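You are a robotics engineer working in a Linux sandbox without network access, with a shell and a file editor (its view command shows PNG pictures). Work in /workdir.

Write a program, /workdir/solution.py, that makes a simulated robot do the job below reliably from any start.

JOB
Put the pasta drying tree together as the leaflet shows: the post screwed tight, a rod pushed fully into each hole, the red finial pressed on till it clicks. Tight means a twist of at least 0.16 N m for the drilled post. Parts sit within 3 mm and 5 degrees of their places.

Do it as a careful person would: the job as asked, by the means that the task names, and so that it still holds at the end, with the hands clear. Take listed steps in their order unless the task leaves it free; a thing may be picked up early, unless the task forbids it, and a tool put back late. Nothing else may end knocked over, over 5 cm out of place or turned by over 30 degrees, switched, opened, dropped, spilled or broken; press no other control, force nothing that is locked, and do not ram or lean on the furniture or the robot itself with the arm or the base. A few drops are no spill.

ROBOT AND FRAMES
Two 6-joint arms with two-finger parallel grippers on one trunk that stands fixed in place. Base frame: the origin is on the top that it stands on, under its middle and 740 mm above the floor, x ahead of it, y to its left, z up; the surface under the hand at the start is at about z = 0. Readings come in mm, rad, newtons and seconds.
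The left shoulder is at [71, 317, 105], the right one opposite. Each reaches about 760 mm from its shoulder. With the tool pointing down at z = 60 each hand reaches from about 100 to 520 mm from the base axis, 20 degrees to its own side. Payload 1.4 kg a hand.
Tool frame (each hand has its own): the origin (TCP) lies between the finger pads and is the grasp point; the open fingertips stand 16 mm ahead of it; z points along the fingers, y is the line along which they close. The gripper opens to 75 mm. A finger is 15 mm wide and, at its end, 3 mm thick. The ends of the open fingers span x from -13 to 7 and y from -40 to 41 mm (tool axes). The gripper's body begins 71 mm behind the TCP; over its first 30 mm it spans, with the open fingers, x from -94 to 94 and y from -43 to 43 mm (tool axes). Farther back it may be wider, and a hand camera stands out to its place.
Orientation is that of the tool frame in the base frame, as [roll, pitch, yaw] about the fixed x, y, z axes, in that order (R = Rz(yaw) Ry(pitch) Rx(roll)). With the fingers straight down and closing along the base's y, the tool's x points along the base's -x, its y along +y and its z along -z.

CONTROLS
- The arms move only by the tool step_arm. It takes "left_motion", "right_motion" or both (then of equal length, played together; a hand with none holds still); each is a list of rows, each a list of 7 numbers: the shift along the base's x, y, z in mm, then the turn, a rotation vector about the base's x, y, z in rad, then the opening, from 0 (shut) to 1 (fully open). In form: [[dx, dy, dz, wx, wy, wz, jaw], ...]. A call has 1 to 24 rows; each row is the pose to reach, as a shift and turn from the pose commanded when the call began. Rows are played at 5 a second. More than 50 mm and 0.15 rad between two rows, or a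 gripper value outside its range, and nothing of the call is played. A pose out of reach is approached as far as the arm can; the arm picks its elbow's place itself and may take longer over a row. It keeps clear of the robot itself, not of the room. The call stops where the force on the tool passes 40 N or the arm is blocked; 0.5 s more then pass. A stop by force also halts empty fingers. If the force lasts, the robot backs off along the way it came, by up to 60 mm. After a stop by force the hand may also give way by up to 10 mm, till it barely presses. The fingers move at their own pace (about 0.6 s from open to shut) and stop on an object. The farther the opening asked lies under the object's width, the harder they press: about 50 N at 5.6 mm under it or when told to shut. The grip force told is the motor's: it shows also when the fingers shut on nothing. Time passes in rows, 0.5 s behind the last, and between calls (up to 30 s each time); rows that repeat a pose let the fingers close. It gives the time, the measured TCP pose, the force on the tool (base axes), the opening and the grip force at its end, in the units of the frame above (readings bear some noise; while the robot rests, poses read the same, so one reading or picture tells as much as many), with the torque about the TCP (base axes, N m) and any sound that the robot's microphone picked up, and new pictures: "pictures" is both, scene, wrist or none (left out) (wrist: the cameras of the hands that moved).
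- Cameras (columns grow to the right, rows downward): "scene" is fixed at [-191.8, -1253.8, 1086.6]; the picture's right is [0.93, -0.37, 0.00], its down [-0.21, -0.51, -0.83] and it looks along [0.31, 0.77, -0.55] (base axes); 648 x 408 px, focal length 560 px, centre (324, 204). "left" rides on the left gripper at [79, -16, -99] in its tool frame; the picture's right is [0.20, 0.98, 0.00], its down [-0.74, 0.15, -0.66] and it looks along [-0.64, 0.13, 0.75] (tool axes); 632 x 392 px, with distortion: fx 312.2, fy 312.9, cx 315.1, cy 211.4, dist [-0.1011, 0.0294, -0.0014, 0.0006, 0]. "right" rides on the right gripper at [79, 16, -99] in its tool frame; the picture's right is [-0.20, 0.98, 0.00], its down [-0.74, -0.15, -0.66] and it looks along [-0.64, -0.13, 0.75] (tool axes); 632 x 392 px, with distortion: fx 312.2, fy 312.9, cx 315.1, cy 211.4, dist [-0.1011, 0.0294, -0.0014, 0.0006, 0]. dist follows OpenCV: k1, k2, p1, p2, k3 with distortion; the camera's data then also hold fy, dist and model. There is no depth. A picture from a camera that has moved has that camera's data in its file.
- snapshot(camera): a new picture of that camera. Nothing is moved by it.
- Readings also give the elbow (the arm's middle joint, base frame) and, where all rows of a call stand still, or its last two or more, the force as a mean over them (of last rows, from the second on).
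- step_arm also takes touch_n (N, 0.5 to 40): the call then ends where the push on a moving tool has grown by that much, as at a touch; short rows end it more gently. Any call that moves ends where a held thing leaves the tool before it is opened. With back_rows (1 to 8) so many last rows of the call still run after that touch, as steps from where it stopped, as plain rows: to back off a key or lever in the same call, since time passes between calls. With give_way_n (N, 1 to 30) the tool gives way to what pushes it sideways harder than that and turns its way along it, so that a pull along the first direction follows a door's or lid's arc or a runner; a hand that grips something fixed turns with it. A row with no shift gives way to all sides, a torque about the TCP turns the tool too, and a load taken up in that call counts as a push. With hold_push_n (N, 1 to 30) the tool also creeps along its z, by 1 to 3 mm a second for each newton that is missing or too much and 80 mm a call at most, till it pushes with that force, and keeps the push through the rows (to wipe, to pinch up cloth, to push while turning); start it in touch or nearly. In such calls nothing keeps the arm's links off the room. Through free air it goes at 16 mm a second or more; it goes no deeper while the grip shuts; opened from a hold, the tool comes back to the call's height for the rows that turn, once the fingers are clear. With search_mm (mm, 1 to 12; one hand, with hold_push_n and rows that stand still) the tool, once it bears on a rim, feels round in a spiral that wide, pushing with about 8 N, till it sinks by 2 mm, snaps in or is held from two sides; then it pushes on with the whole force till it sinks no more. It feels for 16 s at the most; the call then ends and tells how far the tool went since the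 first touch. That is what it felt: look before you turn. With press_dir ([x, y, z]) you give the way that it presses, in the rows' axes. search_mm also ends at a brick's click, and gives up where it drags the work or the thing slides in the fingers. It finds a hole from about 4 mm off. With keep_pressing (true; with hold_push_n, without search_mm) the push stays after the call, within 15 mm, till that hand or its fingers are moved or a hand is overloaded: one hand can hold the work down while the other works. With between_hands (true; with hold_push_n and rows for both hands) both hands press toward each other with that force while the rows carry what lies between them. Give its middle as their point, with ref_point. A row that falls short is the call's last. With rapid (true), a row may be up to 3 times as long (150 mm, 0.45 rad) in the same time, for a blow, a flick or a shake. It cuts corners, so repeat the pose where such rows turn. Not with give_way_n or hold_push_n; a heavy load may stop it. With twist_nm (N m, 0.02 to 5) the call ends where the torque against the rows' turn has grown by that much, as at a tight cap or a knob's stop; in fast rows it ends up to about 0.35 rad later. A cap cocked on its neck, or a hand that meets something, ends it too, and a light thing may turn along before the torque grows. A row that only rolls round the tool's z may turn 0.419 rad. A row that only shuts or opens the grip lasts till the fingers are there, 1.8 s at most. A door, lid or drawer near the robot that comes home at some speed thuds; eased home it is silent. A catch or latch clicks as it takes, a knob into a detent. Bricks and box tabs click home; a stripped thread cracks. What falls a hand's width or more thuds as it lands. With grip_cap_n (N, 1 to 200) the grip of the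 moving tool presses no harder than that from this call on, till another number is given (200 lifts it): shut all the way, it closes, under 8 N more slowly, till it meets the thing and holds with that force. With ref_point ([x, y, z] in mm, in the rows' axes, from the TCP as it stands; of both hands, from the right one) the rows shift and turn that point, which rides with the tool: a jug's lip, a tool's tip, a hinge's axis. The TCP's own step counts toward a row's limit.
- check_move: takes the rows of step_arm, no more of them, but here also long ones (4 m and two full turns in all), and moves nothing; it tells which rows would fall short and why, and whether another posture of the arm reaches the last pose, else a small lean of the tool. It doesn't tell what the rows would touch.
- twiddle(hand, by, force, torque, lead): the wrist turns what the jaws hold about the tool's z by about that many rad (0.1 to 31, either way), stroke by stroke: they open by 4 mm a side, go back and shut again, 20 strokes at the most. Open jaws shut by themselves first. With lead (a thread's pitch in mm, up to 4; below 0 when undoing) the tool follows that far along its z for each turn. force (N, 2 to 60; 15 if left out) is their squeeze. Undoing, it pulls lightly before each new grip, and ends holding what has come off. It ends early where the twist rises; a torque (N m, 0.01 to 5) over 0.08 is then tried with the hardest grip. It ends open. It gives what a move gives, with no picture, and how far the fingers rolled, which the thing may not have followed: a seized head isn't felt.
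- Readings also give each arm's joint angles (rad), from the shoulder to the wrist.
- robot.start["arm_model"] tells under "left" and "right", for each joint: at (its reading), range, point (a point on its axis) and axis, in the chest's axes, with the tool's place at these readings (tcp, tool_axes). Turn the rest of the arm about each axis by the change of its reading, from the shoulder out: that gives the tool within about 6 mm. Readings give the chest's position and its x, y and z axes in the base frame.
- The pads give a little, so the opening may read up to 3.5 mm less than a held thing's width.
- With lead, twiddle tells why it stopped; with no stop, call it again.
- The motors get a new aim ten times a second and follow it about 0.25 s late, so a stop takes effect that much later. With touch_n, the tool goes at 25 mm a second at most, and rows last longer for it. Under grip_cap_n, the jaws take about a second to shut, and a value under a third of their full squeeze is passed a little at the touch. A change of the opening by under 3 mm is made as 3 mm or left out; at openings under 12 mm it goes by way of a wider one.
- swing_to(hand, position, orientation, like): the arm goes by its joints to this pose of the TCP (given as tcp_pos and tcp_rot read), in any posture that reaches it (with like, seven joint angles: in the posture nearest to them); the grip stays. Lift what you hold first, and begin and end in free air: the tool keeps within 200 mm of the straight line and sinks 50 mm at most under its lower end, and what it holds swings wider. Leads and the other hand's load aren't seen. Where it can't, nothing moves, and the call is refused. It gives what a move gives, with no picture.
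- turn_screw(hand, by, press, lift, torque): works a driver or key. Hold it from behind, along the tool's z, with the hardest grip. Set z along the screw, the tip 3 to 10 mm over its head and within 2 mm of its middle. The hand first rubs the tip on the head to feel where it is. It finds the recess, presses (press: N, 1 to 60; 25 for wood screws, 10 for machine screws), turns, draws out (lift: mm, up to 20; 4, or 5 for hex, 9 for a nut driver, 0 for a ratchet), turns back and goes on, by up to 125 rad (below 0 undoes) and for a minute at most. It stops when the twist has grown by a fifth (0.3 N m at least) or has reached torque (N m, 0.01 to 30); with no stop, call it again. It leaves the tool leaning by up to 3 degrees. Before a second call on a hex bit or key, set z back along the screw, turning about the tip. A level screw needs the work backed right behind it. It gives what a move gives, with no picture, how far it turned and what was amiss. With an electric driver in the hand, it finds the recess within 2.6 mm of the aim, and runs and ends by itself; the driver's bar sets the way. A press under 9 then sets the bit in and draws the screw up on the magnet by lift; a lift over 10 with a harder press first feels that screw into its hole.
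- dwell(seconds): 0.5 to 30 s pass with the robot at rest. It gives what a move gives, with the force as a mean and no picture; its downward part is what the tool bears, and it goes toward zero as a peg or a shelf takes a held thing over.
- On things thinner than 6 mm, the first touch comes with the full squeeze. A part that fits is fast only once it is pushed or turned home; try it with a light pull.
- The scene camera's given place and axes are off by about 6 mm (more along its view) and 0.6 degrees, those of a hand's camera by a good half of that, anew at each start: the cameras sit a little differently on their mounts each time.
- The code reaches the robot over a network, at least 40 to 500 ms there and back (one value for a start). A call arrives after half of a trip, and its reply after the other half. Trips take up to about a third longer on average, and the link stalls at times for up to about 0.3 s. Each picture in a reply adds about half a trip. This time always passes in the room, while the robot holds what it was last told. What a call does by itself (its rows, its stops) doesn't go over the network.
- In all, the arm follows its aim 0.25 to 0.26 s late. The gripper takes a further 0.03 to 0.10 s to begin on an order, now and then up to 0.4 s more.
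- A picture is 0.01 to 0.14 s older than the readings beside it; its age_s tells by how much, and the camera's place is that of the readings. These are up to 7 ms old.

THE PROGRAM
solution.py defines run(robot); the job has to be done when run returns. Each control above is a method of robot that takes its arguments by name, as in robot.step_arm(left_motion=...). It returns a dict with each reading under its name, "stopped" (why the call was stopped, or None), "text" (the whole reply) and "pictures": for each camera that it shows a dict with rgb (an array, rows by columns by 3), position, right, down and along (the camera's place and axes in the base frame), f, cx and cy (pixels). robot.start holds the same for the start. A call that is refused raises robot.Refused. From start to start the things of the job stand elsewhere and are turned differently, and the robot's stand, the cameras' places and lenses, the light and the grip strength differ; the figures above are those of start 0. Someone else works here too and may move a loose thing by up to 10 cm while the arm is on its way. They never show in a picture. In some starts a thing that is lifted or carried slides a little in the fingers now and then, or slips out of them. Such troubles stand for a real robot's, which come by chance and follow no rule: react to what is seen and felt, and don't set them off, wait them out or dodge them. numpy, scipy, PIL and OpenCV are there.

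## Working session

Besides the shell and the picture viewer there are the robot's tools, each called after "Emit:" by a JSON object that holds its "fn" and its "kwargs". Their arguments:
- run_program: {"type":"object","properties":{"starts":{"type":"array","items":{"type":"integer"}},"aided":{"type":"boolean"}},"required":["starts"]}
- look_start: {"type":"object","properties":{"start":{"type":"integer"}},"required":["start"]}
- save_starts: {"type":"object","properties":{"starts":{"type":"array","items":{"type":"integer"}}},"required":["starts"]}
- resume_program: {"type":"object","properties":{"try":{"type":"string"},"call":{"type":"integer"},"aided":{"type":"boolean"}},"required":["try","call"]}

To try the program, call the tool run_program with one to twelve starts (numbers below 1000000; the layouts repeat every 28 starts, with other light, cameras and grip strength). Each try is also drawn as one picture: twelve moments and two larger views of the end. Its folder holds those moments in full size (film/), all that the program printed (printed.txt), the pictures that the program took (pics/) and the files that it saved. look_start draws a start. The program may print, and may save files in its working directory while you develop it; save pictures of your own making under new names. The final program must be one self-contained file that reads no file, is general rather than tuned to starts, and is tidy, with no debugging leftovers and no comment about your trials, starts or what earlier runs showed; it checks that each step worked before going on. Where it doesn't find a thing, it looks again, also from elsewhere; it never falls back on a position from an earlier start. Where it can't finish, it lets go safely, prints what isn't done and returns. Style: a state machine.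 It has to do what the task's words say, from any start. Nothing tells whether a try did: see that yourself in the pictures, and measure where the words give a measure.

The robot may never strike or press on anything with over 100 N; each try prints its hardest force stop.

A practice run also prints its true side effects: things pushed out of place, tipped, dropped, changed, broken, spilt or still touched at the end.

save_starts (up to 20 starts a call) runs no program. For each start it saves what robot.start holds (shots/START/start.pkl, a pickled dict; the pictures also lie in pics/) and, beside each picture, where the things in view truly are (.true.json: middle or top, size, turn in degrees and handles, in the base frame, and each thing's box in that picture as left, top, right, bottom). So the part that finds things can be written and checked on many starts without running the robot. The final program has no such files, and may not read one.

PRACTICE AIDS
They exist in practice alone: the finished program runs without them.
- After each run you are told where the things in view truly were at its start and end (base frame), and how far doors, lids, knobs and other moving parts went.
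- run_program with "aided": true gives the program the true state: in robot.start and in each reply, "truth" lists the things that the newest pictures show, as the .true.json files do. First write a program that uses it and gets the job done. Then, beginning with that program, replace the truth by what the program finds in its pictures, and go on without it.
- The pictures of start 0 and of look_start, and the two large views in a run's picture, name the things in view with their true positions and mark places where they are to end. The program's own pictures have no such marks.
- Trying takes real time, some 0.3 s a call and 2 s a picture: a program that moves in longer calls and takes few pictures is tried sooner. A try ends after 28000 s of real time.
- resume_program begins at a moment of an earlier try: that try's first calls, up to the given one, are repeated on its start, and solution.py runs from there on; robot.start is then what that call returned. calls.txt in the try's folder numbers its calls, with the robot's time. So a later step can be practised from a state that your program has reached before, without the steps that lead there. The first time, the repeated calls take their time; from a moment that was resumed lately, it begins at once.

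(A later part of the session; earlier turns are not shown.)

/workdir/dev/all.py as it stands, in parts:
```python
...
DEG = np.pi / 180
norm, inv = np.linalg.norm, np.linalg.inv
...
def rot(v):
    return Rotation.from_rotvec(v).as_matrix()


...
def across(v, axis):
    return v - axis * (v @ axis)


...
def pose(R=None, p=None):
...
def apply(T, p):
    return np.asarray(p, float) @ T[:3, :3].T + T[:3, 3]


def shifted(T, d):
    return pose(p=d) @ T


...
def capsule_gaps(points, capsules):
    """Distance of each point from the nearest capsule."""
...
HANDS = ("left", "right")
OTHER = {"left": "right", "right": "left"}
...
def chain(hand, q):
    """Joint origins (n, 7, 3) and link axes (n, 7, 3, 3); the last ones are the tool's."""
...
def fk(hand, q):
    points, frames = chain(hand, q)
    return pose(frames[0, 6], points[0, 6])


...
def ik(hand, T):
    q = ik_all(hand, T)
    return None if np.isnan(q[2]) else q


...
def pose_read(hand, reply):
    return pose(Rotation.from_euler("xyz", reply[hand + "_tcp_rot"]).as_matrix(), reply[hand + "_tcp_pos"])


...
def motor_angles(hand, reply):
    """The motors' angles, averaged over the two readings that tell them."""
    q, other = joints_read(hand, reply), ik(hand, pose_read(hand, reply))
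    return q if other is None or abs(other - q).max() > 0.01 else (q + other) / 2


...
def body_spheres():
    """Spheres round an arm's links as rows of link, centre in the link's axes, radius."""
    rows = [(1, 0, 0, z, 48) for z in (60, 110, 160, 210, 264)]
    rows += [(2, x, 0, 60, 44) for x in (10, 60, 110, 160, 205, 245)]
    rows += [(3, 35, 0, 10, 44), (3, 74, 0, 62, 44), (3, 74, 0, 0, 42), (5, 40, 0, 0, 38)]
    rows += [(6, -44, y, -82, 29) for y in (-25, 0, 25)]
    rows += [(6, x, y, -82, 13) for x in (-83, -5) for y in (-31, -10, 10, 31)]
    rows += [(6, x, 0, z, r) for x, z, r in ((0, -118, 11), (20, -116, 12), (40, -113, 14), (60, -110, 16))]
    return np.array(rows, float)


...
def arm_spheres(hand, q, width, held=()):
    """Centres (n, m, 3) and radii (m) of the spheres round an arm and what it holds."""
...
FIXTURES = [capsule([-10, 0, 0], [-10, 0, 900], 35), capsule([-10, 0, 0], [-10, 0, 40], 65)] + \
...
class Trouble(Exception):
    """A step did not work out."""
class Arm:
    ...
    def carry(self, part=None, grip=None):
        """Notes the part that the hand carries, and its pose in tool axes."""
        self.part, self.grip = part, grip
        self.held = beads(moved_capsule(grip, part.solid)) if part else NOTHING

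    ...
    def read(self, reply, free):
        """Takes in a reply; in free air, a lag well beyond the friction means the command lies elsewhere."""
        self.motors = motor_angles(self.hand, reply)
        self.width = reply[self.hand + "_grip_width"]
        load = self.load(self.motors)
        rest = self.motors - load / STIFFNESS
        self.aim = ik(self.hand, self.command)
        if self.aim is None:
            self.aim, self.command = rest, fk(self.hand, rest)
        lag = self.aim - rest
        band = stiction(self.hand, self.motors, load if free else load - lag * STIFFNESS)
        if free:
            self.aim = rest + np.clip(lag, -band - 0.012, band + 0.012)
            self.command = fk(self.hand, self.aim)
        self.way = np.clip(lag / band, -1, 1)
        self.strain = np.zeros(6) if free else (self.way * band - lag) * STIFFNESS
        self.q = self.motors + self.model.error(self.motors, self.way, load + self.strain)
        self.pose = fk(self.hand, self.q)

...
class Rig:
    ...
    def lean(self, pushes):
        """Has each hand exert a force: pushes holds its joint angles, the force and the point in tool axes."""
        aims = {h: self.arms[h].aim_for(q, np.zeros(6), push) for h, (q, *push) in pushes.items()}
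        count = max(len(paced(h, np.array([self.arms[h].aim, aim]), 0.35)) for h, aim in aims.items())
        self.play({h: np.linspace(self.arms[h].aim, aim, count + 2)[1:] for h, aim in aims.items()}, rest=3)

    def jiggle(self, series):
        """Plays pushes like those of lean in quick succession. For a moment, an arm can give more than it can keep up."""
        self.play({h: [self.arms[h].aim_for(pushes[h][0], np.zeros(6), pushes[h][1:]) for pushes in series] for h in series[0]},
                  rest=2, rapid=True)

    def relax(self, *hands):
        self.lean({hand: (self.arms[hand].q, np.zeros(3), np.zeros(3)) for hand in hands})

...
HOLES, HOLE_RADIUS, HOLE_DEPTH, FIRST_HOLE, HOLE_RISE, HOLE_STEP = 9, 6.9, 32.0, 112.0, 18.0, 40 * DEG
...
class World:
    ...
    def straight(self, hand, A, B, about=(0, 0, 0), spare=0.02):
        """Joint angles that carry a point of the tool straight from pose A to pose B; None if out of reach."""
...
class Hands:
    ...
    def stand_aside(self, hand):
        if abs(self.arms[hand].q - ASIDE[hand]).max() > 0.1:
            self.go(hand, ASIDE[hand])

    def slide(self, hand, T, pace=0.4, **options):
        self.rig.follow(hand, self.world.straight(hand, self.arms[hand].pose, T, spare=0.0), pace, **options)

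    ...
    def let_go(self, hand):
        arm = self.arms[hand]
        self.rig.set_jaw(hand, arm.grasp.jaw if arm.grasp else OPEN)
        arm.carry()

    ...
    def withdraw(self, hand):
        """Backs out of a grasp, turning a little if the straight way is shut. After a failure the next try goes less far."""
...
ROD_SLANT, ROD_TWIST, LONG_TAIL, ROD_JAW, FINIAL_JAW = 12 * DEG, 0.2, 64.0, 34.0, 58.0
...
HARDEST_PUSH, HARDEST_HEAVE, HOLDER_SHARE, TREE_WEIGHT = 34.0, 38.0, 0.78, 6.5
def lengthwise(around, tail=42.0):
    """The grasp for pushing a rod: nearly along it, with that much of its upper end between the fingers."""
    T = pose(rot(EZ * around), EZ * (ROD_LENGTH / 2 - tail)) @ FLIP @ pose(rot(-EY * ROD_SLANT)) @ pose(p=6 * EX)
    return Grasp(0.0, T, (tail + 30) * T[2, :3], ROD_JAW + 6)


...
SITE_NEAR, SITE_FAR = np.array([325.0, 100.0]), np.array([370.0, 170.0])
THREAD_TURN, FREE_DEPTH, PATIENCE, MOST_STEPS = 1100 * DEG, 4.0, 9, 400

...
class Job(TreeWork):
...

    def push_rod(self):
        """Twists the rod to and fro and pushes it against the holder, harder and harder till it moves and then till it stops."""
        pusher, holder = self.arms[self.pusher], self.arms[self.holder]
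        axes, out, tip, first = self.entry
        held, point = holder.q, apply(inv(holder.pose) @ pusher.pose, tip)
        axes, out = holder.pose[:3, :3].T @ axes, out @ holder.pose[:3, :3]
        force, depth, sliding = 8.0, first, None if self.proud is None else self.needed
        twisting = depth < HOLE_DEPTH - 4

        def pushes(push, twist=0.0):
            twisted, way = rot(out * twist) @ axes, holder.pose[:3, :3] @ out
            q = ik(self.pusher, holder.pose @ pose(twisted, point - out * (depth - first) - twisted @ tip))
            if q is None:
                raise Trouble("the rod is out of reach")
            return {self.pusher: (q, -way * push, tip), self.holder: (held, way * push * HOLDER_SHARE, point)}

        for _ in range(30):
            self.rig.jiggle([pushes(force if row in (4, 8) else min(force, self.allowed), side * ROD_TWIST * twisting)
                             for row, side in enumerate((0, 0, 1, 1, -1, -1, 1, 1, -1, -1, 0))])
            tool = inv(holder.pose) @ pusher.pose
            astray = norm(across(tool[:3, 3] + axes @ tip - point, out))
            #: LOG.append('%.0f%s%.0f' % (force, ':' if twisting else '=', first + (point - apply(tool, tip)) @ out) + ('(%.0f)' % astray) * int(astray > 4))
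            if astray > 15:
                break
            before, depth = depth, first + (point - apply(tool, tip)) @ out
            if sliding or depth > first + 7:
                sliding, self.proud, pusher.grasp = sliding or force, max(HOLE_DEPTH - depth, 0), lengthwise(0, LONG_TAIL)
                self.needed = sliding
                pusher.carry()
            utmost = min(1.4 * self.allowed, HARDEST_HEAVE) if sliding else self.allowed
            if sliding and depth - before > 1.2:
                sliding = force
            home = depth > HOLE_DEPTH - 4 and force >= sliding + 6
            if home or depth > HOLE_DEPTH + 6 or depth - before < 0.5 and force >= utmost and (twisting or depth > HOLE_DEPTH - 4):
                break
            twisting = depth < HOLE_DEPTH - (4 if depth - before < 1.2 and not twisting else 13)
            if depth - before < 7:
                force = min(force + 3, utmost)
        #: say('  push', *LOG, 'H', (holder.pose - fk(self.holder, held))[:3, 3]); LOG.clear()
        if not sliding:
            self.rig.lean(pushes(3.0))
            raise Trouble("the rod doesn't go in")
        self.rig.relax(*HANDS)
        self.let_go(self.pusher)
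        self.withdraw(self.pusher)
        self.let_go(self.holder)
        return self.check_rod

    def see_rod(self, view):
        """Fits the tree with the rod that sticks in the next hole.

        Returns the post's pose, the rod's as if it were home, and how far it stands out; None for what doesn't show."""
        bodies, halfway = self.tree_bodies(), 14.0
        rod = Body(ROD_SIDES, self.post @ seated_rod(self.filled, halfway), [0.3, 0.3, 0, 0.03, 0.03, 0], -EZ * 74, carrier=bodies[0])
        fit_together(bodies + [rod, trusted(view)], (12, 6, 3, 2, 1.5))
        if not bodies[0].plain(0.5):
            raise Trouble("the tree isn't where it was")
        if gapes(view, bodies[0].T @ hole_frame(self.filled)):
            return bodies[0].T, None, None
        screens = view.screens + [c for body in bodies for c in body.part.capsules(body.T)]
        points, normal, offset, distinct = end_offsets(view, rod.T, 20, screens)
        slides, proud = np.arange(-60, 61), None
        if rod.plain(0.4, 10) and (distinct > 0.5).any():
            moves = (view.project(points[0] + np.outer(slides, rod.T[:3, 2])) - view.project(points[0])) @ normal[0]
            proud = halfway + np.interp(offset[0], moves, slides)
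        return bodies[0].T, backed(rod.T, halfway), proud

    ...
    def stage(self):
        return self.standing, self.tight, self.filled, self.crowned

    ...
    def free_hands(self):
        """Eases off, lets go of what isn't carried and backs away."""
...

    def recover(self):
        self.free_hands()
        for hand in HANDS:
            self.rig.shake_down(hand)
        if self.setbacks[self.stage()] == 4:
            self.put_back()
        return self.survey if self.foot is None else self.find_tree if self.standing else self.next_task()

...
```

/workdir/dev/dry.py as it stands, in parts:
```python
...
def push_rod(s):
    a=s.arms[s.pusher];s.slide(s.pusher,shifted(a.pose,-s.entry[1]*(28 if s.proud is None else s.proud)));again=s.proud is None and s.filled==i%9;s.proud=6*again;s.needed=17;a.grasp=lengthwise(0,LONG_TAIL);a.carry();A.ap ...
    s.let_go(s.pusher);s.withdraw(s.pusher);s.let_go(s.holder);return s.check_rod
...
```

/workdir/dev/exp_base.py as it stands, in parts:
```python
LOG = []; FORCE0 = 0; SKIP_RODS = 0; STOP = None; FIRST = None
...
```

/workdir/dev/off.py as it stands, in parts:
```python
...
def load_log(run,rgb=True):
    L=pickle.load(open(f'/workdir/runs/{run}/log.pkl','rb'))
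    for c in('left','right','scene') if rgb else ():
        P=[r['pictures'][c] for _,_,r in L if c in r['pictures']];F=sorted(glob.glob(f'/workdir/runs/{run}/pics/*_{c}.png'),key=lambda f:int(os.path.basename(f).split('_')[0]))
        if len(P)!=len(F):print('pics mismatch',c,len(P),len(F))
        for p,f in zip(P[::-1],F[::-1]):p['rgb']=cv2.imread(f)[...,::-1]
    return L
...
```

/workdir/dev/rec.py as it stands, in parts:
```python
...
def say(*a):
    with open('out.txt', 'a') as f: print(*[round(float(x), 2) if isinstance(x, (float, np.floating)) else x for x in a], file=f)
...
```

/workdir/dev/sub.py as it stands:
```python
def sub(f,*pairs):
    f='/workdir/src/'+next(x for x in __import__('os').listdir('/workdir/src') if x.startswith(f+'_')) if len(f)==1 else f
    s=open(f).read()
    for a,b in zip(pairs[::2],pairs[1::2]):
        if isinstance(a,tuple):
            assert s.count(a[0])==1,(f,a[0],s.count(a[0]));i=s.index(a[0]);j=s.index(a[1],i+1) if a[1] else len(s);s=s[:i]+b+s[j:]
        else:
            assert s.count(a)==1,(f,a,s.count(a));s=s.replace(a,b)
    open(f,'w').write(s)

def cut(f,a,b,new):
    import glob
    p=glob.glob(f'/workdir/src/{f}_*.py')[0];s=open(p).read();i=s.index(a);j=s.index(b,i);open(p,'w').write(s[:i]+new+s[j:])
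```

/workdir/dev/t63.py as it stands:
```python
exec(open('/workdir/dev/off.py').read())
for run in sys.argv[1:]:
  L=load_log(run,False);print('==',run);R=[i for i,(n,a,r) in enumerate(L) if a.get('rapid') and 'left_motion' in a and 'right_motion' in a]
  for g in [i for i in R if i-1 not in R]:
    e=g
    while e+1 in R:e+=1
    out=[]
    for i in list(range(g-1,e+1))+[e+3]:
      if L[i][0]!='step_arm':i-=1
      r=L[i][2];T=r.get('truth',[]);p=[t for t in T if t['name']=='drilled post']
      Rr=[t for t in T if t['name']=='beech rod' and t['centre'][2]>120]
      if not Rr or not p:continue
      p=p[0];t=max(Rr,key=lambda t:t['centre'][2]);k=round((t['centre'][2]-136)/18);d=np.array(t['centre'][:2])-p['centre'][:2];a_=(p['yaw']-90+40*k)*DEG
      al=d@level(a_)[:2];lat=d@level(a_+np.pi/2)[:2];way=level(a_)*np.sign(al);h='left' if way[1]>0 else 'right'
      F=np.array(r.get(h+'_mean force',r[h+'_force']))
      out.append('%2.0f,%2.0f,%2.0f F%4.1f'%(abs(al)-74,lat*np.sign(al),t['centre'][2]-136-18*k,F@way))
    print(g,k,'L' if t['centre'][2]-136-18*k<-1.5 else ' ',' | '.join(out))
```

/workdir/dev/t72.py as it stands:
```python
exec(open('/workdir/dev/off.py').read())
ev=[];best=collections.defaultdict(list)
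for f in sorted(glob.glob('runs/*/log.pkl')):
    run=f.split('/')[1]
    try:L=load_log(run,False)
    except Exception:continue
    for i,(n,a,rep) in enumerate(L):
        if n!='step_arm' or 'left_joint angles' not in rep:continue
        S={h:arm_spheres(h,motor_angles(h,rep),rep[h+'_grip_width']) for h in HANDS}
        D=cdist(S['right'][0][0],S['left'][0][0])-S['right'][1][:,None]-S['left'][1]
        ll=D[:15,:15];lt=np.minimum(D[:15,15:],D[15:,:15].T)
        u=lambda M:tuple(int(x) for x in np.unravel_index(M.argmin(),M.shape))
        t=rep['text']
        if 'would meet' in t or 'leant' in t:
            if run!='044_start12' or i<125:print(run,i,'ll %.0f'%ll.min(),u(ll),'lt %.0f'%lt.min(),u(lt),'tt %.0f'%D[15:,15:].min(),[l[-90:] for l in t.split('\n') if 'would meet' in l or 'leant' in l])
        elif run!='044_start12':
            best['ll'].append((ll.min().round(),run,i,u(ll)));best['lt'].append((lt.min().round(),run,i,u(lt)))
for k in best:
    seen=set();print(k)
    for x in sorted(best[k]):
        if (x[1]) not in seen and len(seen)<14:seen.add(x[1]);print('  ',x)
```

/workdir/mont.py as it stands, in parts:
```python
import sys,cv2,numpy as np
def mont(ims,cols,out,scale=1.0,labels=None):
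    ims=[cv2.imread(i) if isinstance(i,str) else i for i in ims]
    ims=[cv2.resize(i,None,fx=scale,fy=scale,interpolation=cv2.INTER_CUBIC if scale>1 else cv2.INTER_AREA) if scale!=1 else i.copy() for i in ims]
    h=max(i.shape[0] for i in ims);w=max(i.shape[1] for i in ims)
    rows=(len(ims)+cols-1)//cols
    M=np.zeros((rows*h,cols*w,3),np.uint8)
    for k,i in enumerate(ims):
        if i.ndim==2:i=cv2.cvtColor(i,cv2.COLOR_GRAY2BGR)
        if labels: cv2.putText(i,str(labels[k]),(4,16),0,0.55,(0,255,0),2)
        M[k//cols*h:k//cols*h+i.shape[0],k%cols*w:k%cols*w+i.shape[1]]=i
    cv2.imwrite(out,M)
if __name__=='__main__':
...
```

```bash
cd /workdir; sed -i 's/    except Exception:continue/    except Exception:continue\n    if not L or len(L[0])!=3:continue/' dev/t72.py; python3 dev/t72.py | cut -c1-260
```

```text
009_start3 48 ll 8 (12, 12) lt -14 (14, 26) tt -20 ['he arm can: row 3 (row 3: the arm would meet the other arm; short by 2.0 mm and 0.052 rad)']
009_start3 52 ll 8 (12, 12) lt -14 (14, 26) tt -20 ['he arm can: row 2 (row 2: the arm would meet the other arm; short by 3.0 mm and 0.122 rad)']
009_start3 56 ll 7 (12, 12) lt -14 (14, 26) tt -20 ['he arm can: row 2 (row 2: the arm would meet the other arm; short by 2.0 mm and 0.105 rad)']
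027_start3 188 ll 1 (12, 4) lt 45 (0, 15) tt 19 ['e arm can: row 5 (row 5: the arm would meet the other arm; short by 13.0 mm and 0.035 rad)']
030_start0 286 ll 8 (13, 2) lt 14 (0, 15) tt 43 [' the arm can: row 4 (row 4: the arm would meet the other arm; short by 4.0 mm and 0.0 rad)']
030_start0 289 ll 12 (12, 3) lt 16 (0, 15) tt 43 ['the arm can: row 3 (row 3: the arm would meet the other arm; short by 9.0 mm and 0.07 rad)']
031_start3 422 ll 52 (12, 12) lt 6 (14, 25) tt -28 ['he arm can: row 1 (row 1: the arm would meet the other arm; short by 4.0 mm and 0.017 rad)']
038_start2 861 ll 134 (0, 11) lt 83 (0, 15) tt 83 ['the left forearm leant on something, up to 7 N']
038_start2 879 ll 496 (4, 4) lt 503 (2, 15) tt 675 ['the left forearm leant on something, up to 7 N']
038_start2 899 ll 200 (14, 0) lt 105 (1, 15) tt 111 ['the right forearm leant on something, up to 5 N']
038_start2 901 ll 210 (12, 14) lt 140 (14, 15) tt 79 ['the right wrist leant on something, up to 12 N']
044_start12 93 ll 39 (12, 6) lt 62 (14, 32) tt 35 ['the right forearm leant on something, up to 14 N']
044_start12 94 ll 39 (12, 6) lt 61 (14, 32) tt 34 ['the right forearm leant on something, up to 14 N']
044_start12 101 ll 38 (12, 6) lt 60 (14, 32) tt 33 ['the right forearm leant on something, up to 15 N']
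044_start12 102 ll 38 (12, 6) lt 60 (14, 32) tt 33 ['the right forearm leant on something, up to 15 N']
044_start12 109 ll 38 (12, 6) lt 59 (14, 32) tt 33 ['the right forearm leant on something, up to 14 N']
044_start12 110 ll 39 (12, 6) lt 58 (14, 32) tt 32 ['the right forearm leant on something, up to 14 N']
044_start12 117 ll 41 (12, 6) lt 48 (8, 39) tt 60 [' arm can: row 20 (row 20: the arm would meet the other arm; short by 1.0 mm and 0.052 rad)']
044_start12 120 ll 35 (12, 6) lt 39 (8, 39) tt 40 ['he arm can: row 1 (row 1: the arm would meet the other arm; short by 7.0 mm and 0.035 rad)']
044_start12 123 ll 36 (12, 6) lt 46 (8, 39) tt 44 ['e arm can: row 4 (row 4: the arm would meet the other arm; short by 12.0 mm and 0.035 rad)', 'the right forearm leant on something, up to 9 N']
ll
   (np.float64(2.0), '027_start3', 187, (12, 3))
   (np.float64(10.0), '030_start0', 287, (13, 3))
   (np.float64(16.0), '033_start12', 90, (12, 7))
   (np.float64(22.0), '029_start12', 97, (12, 4))
   (np.float64(23.0), '009_start3', 44, (12, 12))
   (np.float64(26.0), '032_start12', 184, (12, 7))
   (np.float64(29.0), '032_start17', 275, (3, 12))
   (np.float64(32.0), '039_start66', 383, (12, 8))
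   (np.float64(35.0), '025_start3', 116, (12, 7))
   (np.float64(36.0), '038_start45', 110, (10, 12))
   (np.float64(41.0), '030_start17', 229, (12, 3))
   (np.float64(43.0), '033_start19', 175, (10, 12))
   (np.float64(45.0), '031_start3', 426, (12, 12))
   (np.float64(47.0), '039_start63', 202, (12, 8))
lt
   (np.float64(-8.0), '009_start3', 44, (14, 26))
   (np.float64(5.0), '031_start3', 426, (14, 25))
   (np.float64(11.0), '041_start50', 812, (12, 17))
   (np.float64(14.0), '030_start0', 268, (0, 15))
   (np.float64(20.0), '039_start63', 196, (10, 36))
   (np.float64(21.0), '011_start3', 73, (9, 29))
   (np.float64(23.0), '038_start45', 500, (12, 15))
   (np.float64(25.0), '038_start44', 843, (12, 15))
   (np.float64(33.0), '032_start17', 275, (9, 15))
   (np.float64(35.0), '012_start3', 1, (11, 16))
   (np.float64(35.0), '013_start3', 1, (11, 16))
   (np.float64(35.0), '033_start12', 1005, (12, 28))
   (np.float64(37.0), '044_start50', 515, (12, 17))
   (np.float64(39.0), '033_start16', 691, (12, 39))
```

```bash
cd /workdir; cat > dev/t73.py <<'E'
exec(open('/workdir/dev/off.py').read())
rows=[]
for f in sorted(glob.glob('runs/*/log.pkl')):
    run=f.split('/')[1]
    try:L=load_log(run,False)
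    except Exception:continue
    if not L or len(L[0])!=3:continue
    for i,(n,a,rep) in enumerate(L):
        if n!='step_arm' or 'left_joint angles' not in rep:continue
        Q={h:motor_angles(h,rep) for h in HANDS};C={h:chain(h,Q[h]) for h in HANDS}
        S={h:arm_spheres(h,Q[h],rep[h+'_grip_width']) for h in HANDS}
        for h in HANDS:
            o=OTHER[h];D=cdist(S[h][0][0][10:15],S[o][0][0][:10])-S[h][1][10:15,None]-S[o][1][:10]
            if D.min()<45:
                t=rep['text'];tag='MEET'*('would meet' in t)+'LEAN'*('leant' in t)
                # wrist points in the other's forearm axes
                P,F=C[o][0][0,2],C[o][1][0,2]
                rows.append((run,i,h[0],tag,D.min(0).round().astype(int),((S[h][0][0][12]-P)@F).round().astype(int),((S[h][0][0][13]-P)@F).round().astype(int),int(capsule_gaps(S[h][0][0][5:11],FIXTURES[:1]).min()-44),Q[h][0].round(2)))
last=None
for r in rows:
    key=(r[0],r[2],r[3])
    if last and key==last[0] and abs(r[4]-last[1]).max()<8:continue
    last=(key,r[4]);print(*r)
E
python3 dev/t73.py | cut -c1-200 | head -70
```

```text
025_start3 116 r  [83 53 38 41 58 83 53 35 35 52] [134 -83 -27] [  93 -100  -71] 25 1.46
027_start3 83 r  [ 91  62  45  35  32  50  48  64  93 126] [  39 -118   -4] [  59 -131  -61] 56 1.34
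027_start3 179 r  [ 80  50  34  24  23  47  49  69 100 132] [  28 -111  -14] [  51 -122  -70] 49 1.37
027_start3 187 r  [ 64  31  12   2   2  31  35  57  91 122] [ 26 -89 -18] [  49 -101  -74] 40 1.4
027_start3 188 r MEET [ 66  32  12   2   1  29  34  57  91 121] [ 24 -89 -16] [  47 -100  -72] 40 1.4
029_start12 97 r  [120  81  47  24  22  65  82 109 145 181] [-17 -99 -54] [ -16 -119 -113] 26 1.45
029_start12 105 r  [ 94  72  53  41  49 102 117 141 174 207] [ -23  -96 -100] [   8 -106 -153] 17 1.49
029_start12 201 r  [ 85  62  43  30  39  90 103 127 159 192] [-12 -96 -88] [  18 -107 -141] 20 1.47
029_start12 205 r  [ 79  55  36  22  31  68  84 112 147 183] [ -18 -114  -43] [ -46 -132  -96] 21 1.47
029_start12 206 r  [ 78  51  38  31  41  70  62  69  91 119] [  61 -111  -40] [  29 -127  -91] 21 1.47
029_start12 207 r  [122  94  67  42  35  51  50  66  95 127] [  38 -121   -2] [  -2 -149  -41] 11 1.5
030_start0 224 r  [ 68  44  36  26  34  82  99 127 162 197] [ -27 -100  -72] [   4 -107 -126] 38 1.41
030_start0 264 r  [ 57  32  25  17  28  82 100 129 165 195] [-32 -81 -83] [   1  -88 -135] 27 1.45
030_start0 268 r  [ 74  48  38  34  41  98 125 159 195 226] [-72 -52 -99] [ -45  -64 -153] 5 1.53
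030_start0 282 r  [71 46 36 45 57 83 62 56 67 89] [ 101 -101  -43] [  71 -112  -96] 34 1.43
030_start0 286 r MEET [66 30  8  8 11 39 27 36 62 94] [ 64 -77 -26] [ 32 -92 -76] 9 1.51
030_start0 287 r  [70 34 11 10 15 41 27 33 58 89] [ 69 -78 -23] [ 37 -94 -73] 11 1.5
030_start0 289 r MEET [71 36 13 12 13 40 29 38 65 97] [ 62 -82 -23] [ 29 -97 -74] 9 1.51
030_start0 290 r  [51 22 10 21 40 75 48 35 41 62] [119 -53 -51] [ 81 -73 -95] 22 1.47
030_start17 229 r  [ 97  68  53  41  46  71  67  79 104 133] [  47 -125  -31] [  14 -141  -81] 22 1.47
032_start12 183 r  [122  95  79  77  87  70  41  27  33  55] [ 120 -114   69] [ 105 -147   18] 29 1.44
032_start12 191 r  [123  98  84  85  98  82  51  33  35  52] [ 131 -119   70] [ 115 -151   19] 35 1.42
032_start12 284 r  [ 90  60  43  44  43  67  68  85 113 144] [  31 -130  -21] [  11 -131  -80] 14 1.5
032_start17 275 l  [ 88  54  32  29  35  55  47  57  82 112] [ 72  67 -97] [ 77 127 -84] 86 -1.24
032_start17 279 l  [ 89  55  34  30  48  69  72  90 119 150] [ 43  92 -96] [ 41 153 -84] 85 -1.24
033_start12 88 r  [119  92  77  75  86  71  38  18  20  40] [ 131 -104   61] [ 113 -142   15] 30 1.44
033_start12 129 r  [124  98  84  83  93  77  44  23  24  42] [ 134 -109   66] [ 116 -146   20] 34 1.42
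033_start12 152 r  [89 67 59 63 76 72 46 36 45 67] [ 112 -121   33] [ 116 -139  -26] 25 1.46
033_start12 188 r  [ 86  60  46  42  50  76  66  72  92 119] [  67 -120  -36] [  35 -134  -87] 25 1.45
033_start12 189 r  [125  96  73  48  38  51  50  67  96 129] [  37 -124    4] [  -1 -149  -39] 10 1.51
033_start19 174 l  [319 279 241 208 177 165 124  87  59  44] [227 130  64] [229 190  47] 177 -0.82
038_start45 101 l  [317 278 243 211 182 172 130  92  62  45] [236 129  56] [238 191  47] 177 -0.82
038_start45 112 l  [326 286 250 217 188 176 133  94  62  42] [243 125  62] [245 186  51] 182 -0.79
038_start45 207 l  [331 288 247 209 173 151 110  74  48  37] [213 117 104] [219 177  91] 174 -0.83
039_start66 383 r  [106  84  75  80 101  96  62  38  32  44] [ 150 -116   32] [ 150 -175   12] 33 1.43
039_start66 806 l  [ 47  41  52  76  93 126 123 131 150 174] [  83  117 -151] [  35  155 -146] 45 -1.38
044_start12 85 r  [118  87  67  56  48  50  44  56  83 114] [  51 -128   28] [  64 -147  -30] 19 1.48
044_start12 93 r LEAN [116  85  64  52  45  46  39  51  77 109] [  54 -123   28] [  65 -143  -29] 20 1.48
044_start12 95 r  [116  84  63  52  44  45  39  52  79 112] [  51 -123   28] [  63 -142  -29] 19 1.48
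044_start12 101 r LEAN [114  83  63  51  44  46  38  50  76 108] [  55 -122   27] [  66 -142  -31] 21 1.48
044_start12 103 r  [114  83  62  51  43  45  39  51  78 111] [  52 -122   27] [  64 -142  -30] 19 1.48
044_start12 109 r LEAN [115  84  64  52  45  46  38  49  76 108] [  55 -122   28] [  67 -142  -29] 22 1.48
044_start12 111 r  [113  82  62  51  44  46  40  52  78 110] [  53 -123   26] [  65 -142  -32] 20 1.48
044_start12 117 r MEET [147 112  84  68  58  44  41  57  84 106] [  42 -128   66] [  55 -146    9] 22 1.47
044_start12 118 r  [147 112  84  68  58  44  41  57  84 106] [  42 -128   66] [  55 -146    9] 22 1.47
044_start12 119 r  [136 102  76  62  50  40  35  49  77 104] [  49 -122   55] [  60 -143   -2] 23 1.47
044_start12 120 r MEET [136 102  76  63  51  40  35  48  77 104] [  49 -122   55] [  61 -144   -2] 23 1.47
044_start12 121 r  [136 102  76  63  51  41  35  48  77 104] [  50 -122   55] [  61 -144   -2] 23 1.47
044_start12 123 r MEETLEAN [148 114  86  70  52  40  36  52  81 113] [  44 -123   59] [  52 -151    5] 21 1.47
044_start12 124 r  [148 114  86  70  52  40  36  52  81 114] [  44 -123   59] [  52 -151    5] 20 1.47
044_start12 126 r LEAN [155 121  92  70  45  35  43  69 104 132] [  13 -123   60] [  21 -153    6] 2 1.53
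044_start12 127 r  [155 121  92  70  45  35  43  69 104 132] [  13 -123   60] [  21 -153    7] 2 1.53
044_start12 128 r MEET [155 121  92  70  45  35  43  69 104 132] [  12 -122   60] [  21 -153    7] 1 1.53
044_start12 129 r  [155 121  92  70  45  34  43  69 104 132] [  12 -122   60] [  21 -153    7] 1 1.53
044_start12 131 r MEET [155 120  92  69  44  34  44  70 106 134] [   9 -122   59] [  18 -152    5] 0 1.54
044_start12 132 r  [155 120  92  69  44  34  44  70 106 134] [   9 -122   59] [  18 -152    5] 0 1.54
044_start12 134 r MEET [154 120  92  69  43  34  44  71 106 134] [   8 -122   58] [  18 -152    5] 0 1.54
044_start12 135 r  [154 120  92  69  43  34  44  70 106 134] [   9 -122   58] [  18 -152    5] 0 1.54
044_start12 136 r LEAN [154 120  92  68  43  34  44  71 107 135] [   8 -122   58] [  17 -152    5] 0 1.54
044_start12 137 r MEET [154 120  92  68  43  34  44  71 107 135] [   8 -122   58] [  17 -152    5] 0 1.54
044_start12 138 r  [154 120  92  68  43  33  44  71 107 135] [   8 -121   58] [  17 -152    5] 0 1.54
044_start12 140 r MEET [154 120  92  69  43  34  44  71 107 135] [   8 -121   58] [  17 -152    5] 0 1.54
044_start12 141 r  [155 120  92  69  43  34  44  71 106 135] [   8 -122   58] [  17 -152    5] 0 1.54
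044_start12 143 r MEET [155 120  92  69  43  34  44  71 107 135] [   7 -122   58] [  17 -152    5] 0 1.54
044_start12 144 r  [154 120  92  68  43  33  44  71 107 135] [   7 -121   58] [  17 -152    5] 0 1.54
044_start12 146 r MEET [154 120  92  68  43  33  44  70 106 134] [   8 -121   58] [  18 -152    5] 0 1.54
044_start12 147 r  [155 120  92  69  43  34  44  70 106 134] [   9 -122   58] [  18 -152    5] 0 1.54
```

```bash
cd /workdir; cat > dev/t74.py <<'E'
exec(open('/workdir/dev/off.py').read())
for run in sys.argv[1:]:
  L=load_log(run,False);R=[i for i,(n,a,r) in enumerate(L) if a.get('rapid') and 'left_motion' in a and 'right_motion' in a];out=[]
  for g in [i for i in R if i-1 not in R]:
    e=g
    while e+1 in R:e+=1
    j=g-1
    while L[j][0]!='step_arm':j-=1
    h=min(HANDS,key=lambda h:L[g][2][h+'_grip_width']);o=OTHER[h]
    P=lambda r:np.array(r[h+'_tcp_pos'])-r[o+'_tcp_pos']
    way=pose_read(h,L[g][2])[:3,:3]@-lengthwise(0).T[2,:3]
    d0=P(L[j][2])@way;D=[4]+[4+P(L[i][2])@way-d0 for i in range(g,e+1)]
    F=[np.array(L[i][2][h+'_mean force'])@way for i in range(g,e+1)];Fo=[np.array(L[i][2][o+'_mean force'])@way for i in range(g,e+1)]
    c=[(F[k],Fo[k],D[k+1],k) for k in range(len(F)) if D[k+1]<27 and D[k+1]-D[k]>3]
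    if c:out.append('%.1f(%.0f;%.0f;%d)'%min(c))
  print(run,' '.join(out))
E
python3 dev/t74.py 038_start{44,45,2} 039_start{63,66,76} 040_start{32,39,50} 041_start{32,39,50} 042_start50 043_start50 044_start{44,50} 2>&1 | cut -c1-260
```

```text
038_start44 -7.7(11;24;3) -9.1(12;23;4) -6.2(9;23;3) -2.9(7;17;2) -5.7(8;25;3) -6.8(9;19;3) -0.2(2;27;2) -10.6(12;11;2) -8.7(11;15;2)
038_start45 -5.5(8;24;2) -6.8(10;21;2) -8.3(11;23;3) -5.4(8;19;2) -8.5(13;26;4) -4.6(6;11;1) -4.5(6;24;3) -6.2(8;22;2) -7.7(6;9;1)
038_start2 -4.1(7;22;2) -5.0(8;23;2) -4.1(7;23;2) -8.7(10;17;3) -7.8(10;27;4) -4.6(8;21;3) -6.3(9;16;3) -8.0(12;23;4) -4.8(8;26;3)
039_start63 -6.4(10;19;2) -4.5(9;21;2) -3.9(7;22;2) -6.0(8;27;3) -7.2(10;25;4) -6.2(9;23;3) -3.7(7;12;1) -7.9(10;26;4) -5.5(9;22;3)
039_start66 -8.1(11;22;2) -7.1(10;22;2) -6.8(9;14;1) -8.7(9;13;2) -10.0(11;21;3) -4.6(8;13;1) -21.4(15;15;5) 0.2(4;23;1) -10.3(12;18;3) -10.4(12;25;3)
039_start76 -7.3(7;20;2) -4.8(8;21;2) -7.1(8;14;2) -5.8(7;21;2) -6.5(11;24;3) -4.5(7;13;1) -4.9(8;18;1) -7.3(11;16;2) -6.4(7;9;0)
040_start32 
040_start39 
040_start50 
041_start32 -8.5(12;21;2) -9.5(10;11;1) -5.4(8;26;2) -9.2(6;7;0) -5.9(8;8;0) -4.3(8;26;3) -7.5(10;21;4) -6.4(10;21;3) -7.9(10;27;4)
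041_start39 -6.5(10;22;2) -6.8(10;22;2) -6.6(9;25;3) -8.4(8;13;2) -8.6(6;9;1) -3.9(5;14;1) -9.7(10;12;2) -7.8(9;18;2) -6.9(9;18;1)
041_start50 -7.6(9;18;2) -0.1(2;19;0) -4.0(8;22;2) -5.4(8;20;2) -4.0(6;15;1) -0.8(4;11;0) -8.1(11;17;3) -6.4(9;24;3) -5.6(7;18;2)
042_start50 -4.6(7;26;5) -4.3(8;25;3) -4.7(6;15;4) -16.9(15;20;3)
043_start50 0.2(3;18;0) -10.2(7;19;1) -14.3(11;10;0) -4.7(8;10;1) -5.1(8;18;0) -13.9(12;9;0) 0.4(3;15;0) -6.9(5;19;1) -11.1(8;12;0) -3.7(9;11;1) -3.8(8;17;0) -12.9(11;10;0) -6.4(5;7;0) -3.6(6;17;0) -10.3(9;12;0) -3.7(6;10;0) -5.0(7;25;1) -11.7(11;9;0) -14.3(13
044_start44 -0.1(4;15;0) -9.0(11;19;3) -6.2(9;19;2) -5.5(10;7;0) -5.7(9;20;2) -7.2(12;19;3) -9.6(11;24;4) -9.3(11;26;4) -8.3(9;19;3)
044_start50 -8.5(11;21;2) -4.8(8;26;2) -4.1(4;9;0) -5.7(3;8;0) -4.5(7;21;2) -4.5(8;20;3) -10.6(11;18;4) -6.2(8;15;2) -5.7(7;25;3)
```

```bash
cd /workdir; sed -i 's/c=\[(F\[k\],Fo/c=[(-F[k],Fo/' dev/t74.py; python3 dev/t74.py 038_start{44,45,2} 039_start{63,66,76} 041_start{32,39,50} 042_start50 044_start{44,50} 2>&1 | cut -c1-200; grep -h "push" runs/039_start66/out.txt | grep -v "^>" | cut -c1-100; python3 dev/t63.py 038_start44 | cut -c1-200
```

```text
038_start44 3.7(6;7;0) 8.6(11;16;3) 4.9(8;15;2) 1.6(5;10;1) 3.1(7;16;2) 6.7(9;13;2) -0.7(1;14;0) 9.3(10;16;3) 5.6(8;8;0)
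038_start45 2.2(8;10;0) 5.5(8;12;1) 7.5(11;13;2) 4.7(8;11;1) 7.4(12;11;2) 3.8(6;25;3) 4.1(8;16;2) 4.6(7;13;1) 6.7(9;16;2)
038_start2 2.8(3;9;0) 4.0(7;14;1) 3.1(7;8;0) 6.3(8;11;2) 3.6(7;8;1) 3.5(8;13;2) 5.9(11;25;4) 5.0(8;11;2) 4.3(6;11;1)
039_start63 4.9(7;12;1) 4.5(7;12;1) 2.4(4;9;0) 4.3(5;11;1) 4.9(9;12;2) 4.6(8;14;2) 3.4(6;8;0) 5.1(9;13;2) 2.9(8;10;1)
039_start66 4.6(7;9;0) 5.8(9;13;1) 5.7(8;7;0) 7.9(10;22;3) 8.3(10;13;2) 4.3(7;25;2) 6.4(5;7;0) -0.3(4;16;0) 8.9(11;25;4) 8.7(11;16;2)
039_start76 4.9(4;7;0) 3.9(8;12;1) 6.9(11;22;3) 4.7(5;12;1) 5.9(8;10;1) 2.8(8;23;2) 2.7(8;10;0) 5.9(9;10;1) 4.0(8;16;1)
041_start32 6.6(8;9;0) 7.0(10;7;0) 3.0(8;16;1) 4.4(7;12;1) 3.8(7;13;1) 1.6(5;11;1) 7.5(10;14;3) 5.8(9;14;2) 7.5(11;19;3)
041_start39 4.6(8;13;1) 5.9(9;13;1) 5.8(9;18;2) 7.7(10;23;3) 4.3(8;18;2) 2.8(5;20;2) 8.8(11;21;3) 6.9(7;10;1) 5.9(9;25;2)
041_start50 5.3(6;12;1) 0.1(2;19;0) 1.9(5;9;0) 3.9(6;8;0) 2.4(5;8;0) -0.0(4;23;1) 6.8(10;11;2) 4.3(8;10;1) 4.7(7;11;1)
042_start50 3.4(5;13;3) 2.8(6;18;2) 1.9(6;11;3) -0.5(4;9;0)
044_start44 -0.2(3;20;1) 8.8(8;11;2) 5.3(10;12;1) 2.8(8;22;2) 4.0(8;25;3) 6.8(11;13;2) 7.6(11;17;3) 5.6(9;15;2) 7.4(9;13;2)
044_start50 4.1(7;8;0) 1.6(5;10;0) 2.9(6;15;1) 4.5(4;15;1) 2.6(6;12;1) 3.7(8;13;2) 10.6(11;18;4) 3.1(4;7;0) 3.8(5;11;1)
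  push 8:6 11:11 14:18 14:25 17:32 17:32 H [ 0.4 -0.7  0. ]
  push 8:3 11:9 14:18 14:27 14:31 17:31 H [ 0.4 -1.1  0.6]
  push 8:5 11:11 14:19 14:27 14:31 17:31 H [ 0.9 -1.4  0.8]
  push 8:4 11:5 14:10 17:19 17:26 17:32 20:33(4) H [ 0.9  0.4 -0.2]
  push 8:4 11:5 14:10 17:17 20:26 20:32 23:33 H [ 0.8 -0.5 -0.3]
  push 8:5 11:11 14:21 14:31 14:32 17:32 H [ 0.2 -0.2 -0.3]
  push 8:5 11:6 14:6(5) 17:7(7) 20:7(9) 23:9(17) H [2.  1.  0.1]
  TROUBLE 629 the rod doesn't go in [('push_rod', 2431)]
  push 8:15(6) 8:21(6) 11:36 11:45(5) H [-4.9 -9.9 -0. ]
  push 8:5 11:5 14:7 17:14 17:22 17:29 17:34 20:34 H [-0.8 -1.5 -0.1]
  push 8:5 11:6 14:12 17:22(4) 17:29(6) 17:33(7) 20:35(10) H [1.3 0.5 0.1]
== 038_start44
278 0   28,-0, 0 F 3.5 | 27, 1, 0 F 3.5 | 25,-0, 0 F 6.2 | 20,-3, 0 F 5.7 | 12,-2, 0 F 7.5 |  5,-2, 0 F 6.7 |  0,-0, 1 F 9.9 | -1,-0, 1 F18.9 |  0,-0, 0 F-2.0
328 1 L 28, 1,-1 F 4.1 | 27, 1, 0 F 4.7 | 27, 1, 0 F 8.0 | 25, 0, 0 F 8.3 | 19,-2, 1 F 8.3 | 13,-1, 1 F 8.8 |  2, 0, 1 F 9.7 | -0, 1, 1 F16.0 |  1,-0, 1 F21.0 |  0,-1,-2 F-2.9
391 2   28,-2,-1 F 4.1 | 28,-2,-1 F 4.6 | 26,-1, 0 F 6.3 | 21,-1, 0 F 4.7 | 13,-3, 0 F 6.0 |  7,-3, 0 F 4.2 |  1,-2, 0 F 6.3 | -0,-1, 0 F14.2 |  1,-0, 0 F-3.4
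445 3   29, 1, 0 F 4.7 | 28, 1,-1 F 3.8 | 24,-1, 0 F 1.4 | 18,-0, 0 F 2.6 |  7,-3, 0 F 3.6 |  0,-0, 1 F 5.3 |  0,-0, 0 F12.8 | -1, 0, 0 F-4.0
503 4   28, 1,-1 F 2.4 | 28, 1,-1 F 5.0 | 24,-1,-1 F 4.5 | 18, 0, 0 F 3.0 | 11,-1, 0 F 5.5 |  3,-0, 0 F 3.3 |  1, 0, 0 F 8.7 | -0, 2, 0 F-3.6
552 5   28,-2, 0 F 6.1 | 28, 0, 0 F 7.6 | 25, 0, 0 F 5.1 | 22, 0, 0 F 6.6 | 16,-0, 0 F 6.7 |  8,-1, 1 F 7.7 |  2,-2, 2 F 8.6 |  1, 1, 1 F13.4 |  0, 0, 1 F-3.1
636 6 L 28,-2, 0 F 3.0 | 21,-3, 0 F-0.7 | 17, 0, 0 F-0.3 |  8,-3, 0 F 0.1 |  4, 1, 1 F 0.4 |  1, 2, 0 F 5.8 |  1, 2, 0 F10.9 |  2, 2,-2 F-2.5
700 7   28,-0,-1 F 5.0 | 28,-0, 0 F 8.9 | 28,-0, 0 F10.7 | 24,-1,-1 F10.5 | 20,-2, 0 F 9.1 | 13,-1, 1 F10.0 |  6,-1, 1 F 9.6 |  3, 0, 1 F12.5 |  2, 1, 1 F18.2 |  1, 0, 1 F-3.0
782 8   30, 4,-1 F 5.2 | 28, 4, 0 F 5.6 | 27, 3, 0 F10.2 | 23, 3, 0 F 8.7 | 17, 3, 0 F 8.7 | 11, 5, 0 F 6.8 |  5, 4, 1 F10.4 |  4, 3, 1 F16.2 |  2, 3, 1 F21.0 |  1, 3, 1 F-3.1
```

```bash
cd /workdir; python3 - <<'E'
exec(open('dev/sub.py').read())
cut('i','    def push_rod(self):','    def see_rod(self, view):','''    def push_rod(self):
        """Pushes the rod against the holder, harder and harder till it moves and then till it stops.

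        Twisting it to and fro eases it in. Near the bottom of the hole that could work it loose, so there it goes straight."""
        pusher, holder, patient = self.arms[self.pusher], self.arms[self.holder], self.setbacks[self.stage()] < 3
        axes, out, tip, first = self.entry
        held, point = holder.q, apply(inv(holder.pose) @ pusher.pose, tip)
        axes, out = holder.pose[:3, :3].T @ axes, out @ holder.pose[:3, :3]
        force, depth, sliding = 8.0, first, None if self.proud is None else self.needed
        twisting, near_bottom = depth < HOLE_DEPTH - 13, HOLE_DEPTH - (5.5 if patient else 2.0)

        def pushes(push, twist=0.0):
            twisted, way = rot(out * twist) @ axes, holder.pose[:3, :3] @ out
            q = ik(self.pusher, holder.pose @ pose(twisted, point - out * (depth - first) - twisted @ tip))
            if q is None:
                raise Trouble("the rod is out of reach")
            return {self.pusher: (q, -way * push, tip), self.holder: (held, way * push * HOLDER_SHARE, point)}

        for _ in range(30):
            self.rig.jiggle([pushes(force if row in (4, 8) else min(force, self.allowed), side * ROD_TWIST * twisting)
                             for row, side in enumerate((0, 0, 1, 1, -1, -1, 1, 1, -1, -1, 0))])
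            tool, way = inv(holder.pose) @ pusher.pose, holder.pose[:3, :3] @ out
            astray = norm(across(tool[:3, 3] + axes @ tip - point, out))
            #: LOG.append('%.0f%s%.0f' % (force, ':' if twisting else '=', first + (point - apply(tool, tip)) @ out) + ('(%.0f)' % astray) * int(astray > 4) + ('[%.1f]' % (pusher.force @ way)) * int(pusher.force @ way < 2))
            if astray > 15:
                break
            gain = first + (point - apply(tool, tip)) @ out - depth
            depth += gain
            if patient and not sliding and gain > 3 and pusher.force @ way < SLACK_FORCE:
                #: say('  push', *LOG); LOG.clear()
                self.rig.lean(pushes(0.0))
                self.slide(self.pusher, shifted(pusher.pose, (depth + 20) * way), 0.2)
                raise Trouble("the rod has no hold in its hole")
            if sliding or depth > first + 7:
                sliding = self.needed = force if gain > 1.2 or not sliding else sliding
                self.proud, pusher.grasp = max(HOLE_DEPTH - depth, 0), lengthwise(0, LONG_TAIL)
                pusher.carry()
            utmost = min(1.4 * self.allowed, HARDEST_HEAVE) if sliding else self.allowed
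            home = depth > HOLE_DEPTH - 4 and force >= sliding + 6
            stuck = gain < 0.5 and force >= utmost and (twisting or depth > near_bottom)
            if home or stuck or depth > HOLE_DEPTH + 6:
                break
            twisting = depth < (near_bottom if gain < 1.2 and not twisting else HOLE_DEPTH - 13)
            if gain < 7:
                force = min(force + 3, utmost)
        #: say('  push', *LOG, 'H', (holder.pose - fk(self.holder, held))[:3, 3]); LOG.clear()
        if not sliding:
            self.rig.lean(pushes(3.0))
            raise Trouble("the rod doesn't go in")
        self.rig.relax(*HANDS)
        self.let_go(self.pusher)
        self.withdraw(self.pusher)
        self.let_go(self.holder)
        return self.check_rod

''')
sub('i','THREAD_TURN, FREE_DEPTH, PATIENCE, MOST_STEPS = 1100 * DEG, 4.0, 9, 400','THREAD_TURN, FREE_DEPTH, SLACK_FORCE, PATIENCE, MOST_STEPS = 1100 * DEG, 4.0, 1.0, 9, 400',
'''    def recover(self):
        self.free_hands()
''','''    def recover(self):
        if "meet the other arm" in self.rig.reply["text"]:
            for hand in [hand for hand in HANDS if hand not in self.rig.touching]:
                with contextlib.suppress(Trouble):
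                    self.stand_aside(hand)
        self.free_hands()
''')
sub('c','''        self.width = reply[self.hand + "_grip_width"]
''','''        self.width = reply[self.hand + "_grip_width"]
        self.force = np.array(reply.get(self.hand + "_mean force", reply[self.hand + "_force"]))
''','''    rows += [(2, x, 0, 60, 44) for x in (10, 60, 110, 160, 205, 245)]
''','''    rows += [(2, 25, 0, 55, 78)] + [(2, x, 0, 60, 44) for x in (70, 115, 160, 205, 245)]
''')
E
grep -n "_force\|def " dev/dry.py | head -50; grep -n "BODY\|arm_spheres" src/d_survey.py
```

```text
4:    def __init__(s,start):s.start=s.last=start;s.i=s.n=0;s.cmd={};s.t=0;s.part=None
5:    def step_arm(s,**a):
11:def fit_together(bodies,reaches):
14:def co(s,h,part,*a):W[h]=part.width;_co(s,h,part,*a)
16:def look(s,h,margin=3):
20:def enter(s,h,measure,sunk):
23:def push_rod(s):
33:def setback(s,why):
38:    def enter2(s,h,*a):
43:    def ld(s,h,av):
46:    def rf(s,V,near):
```

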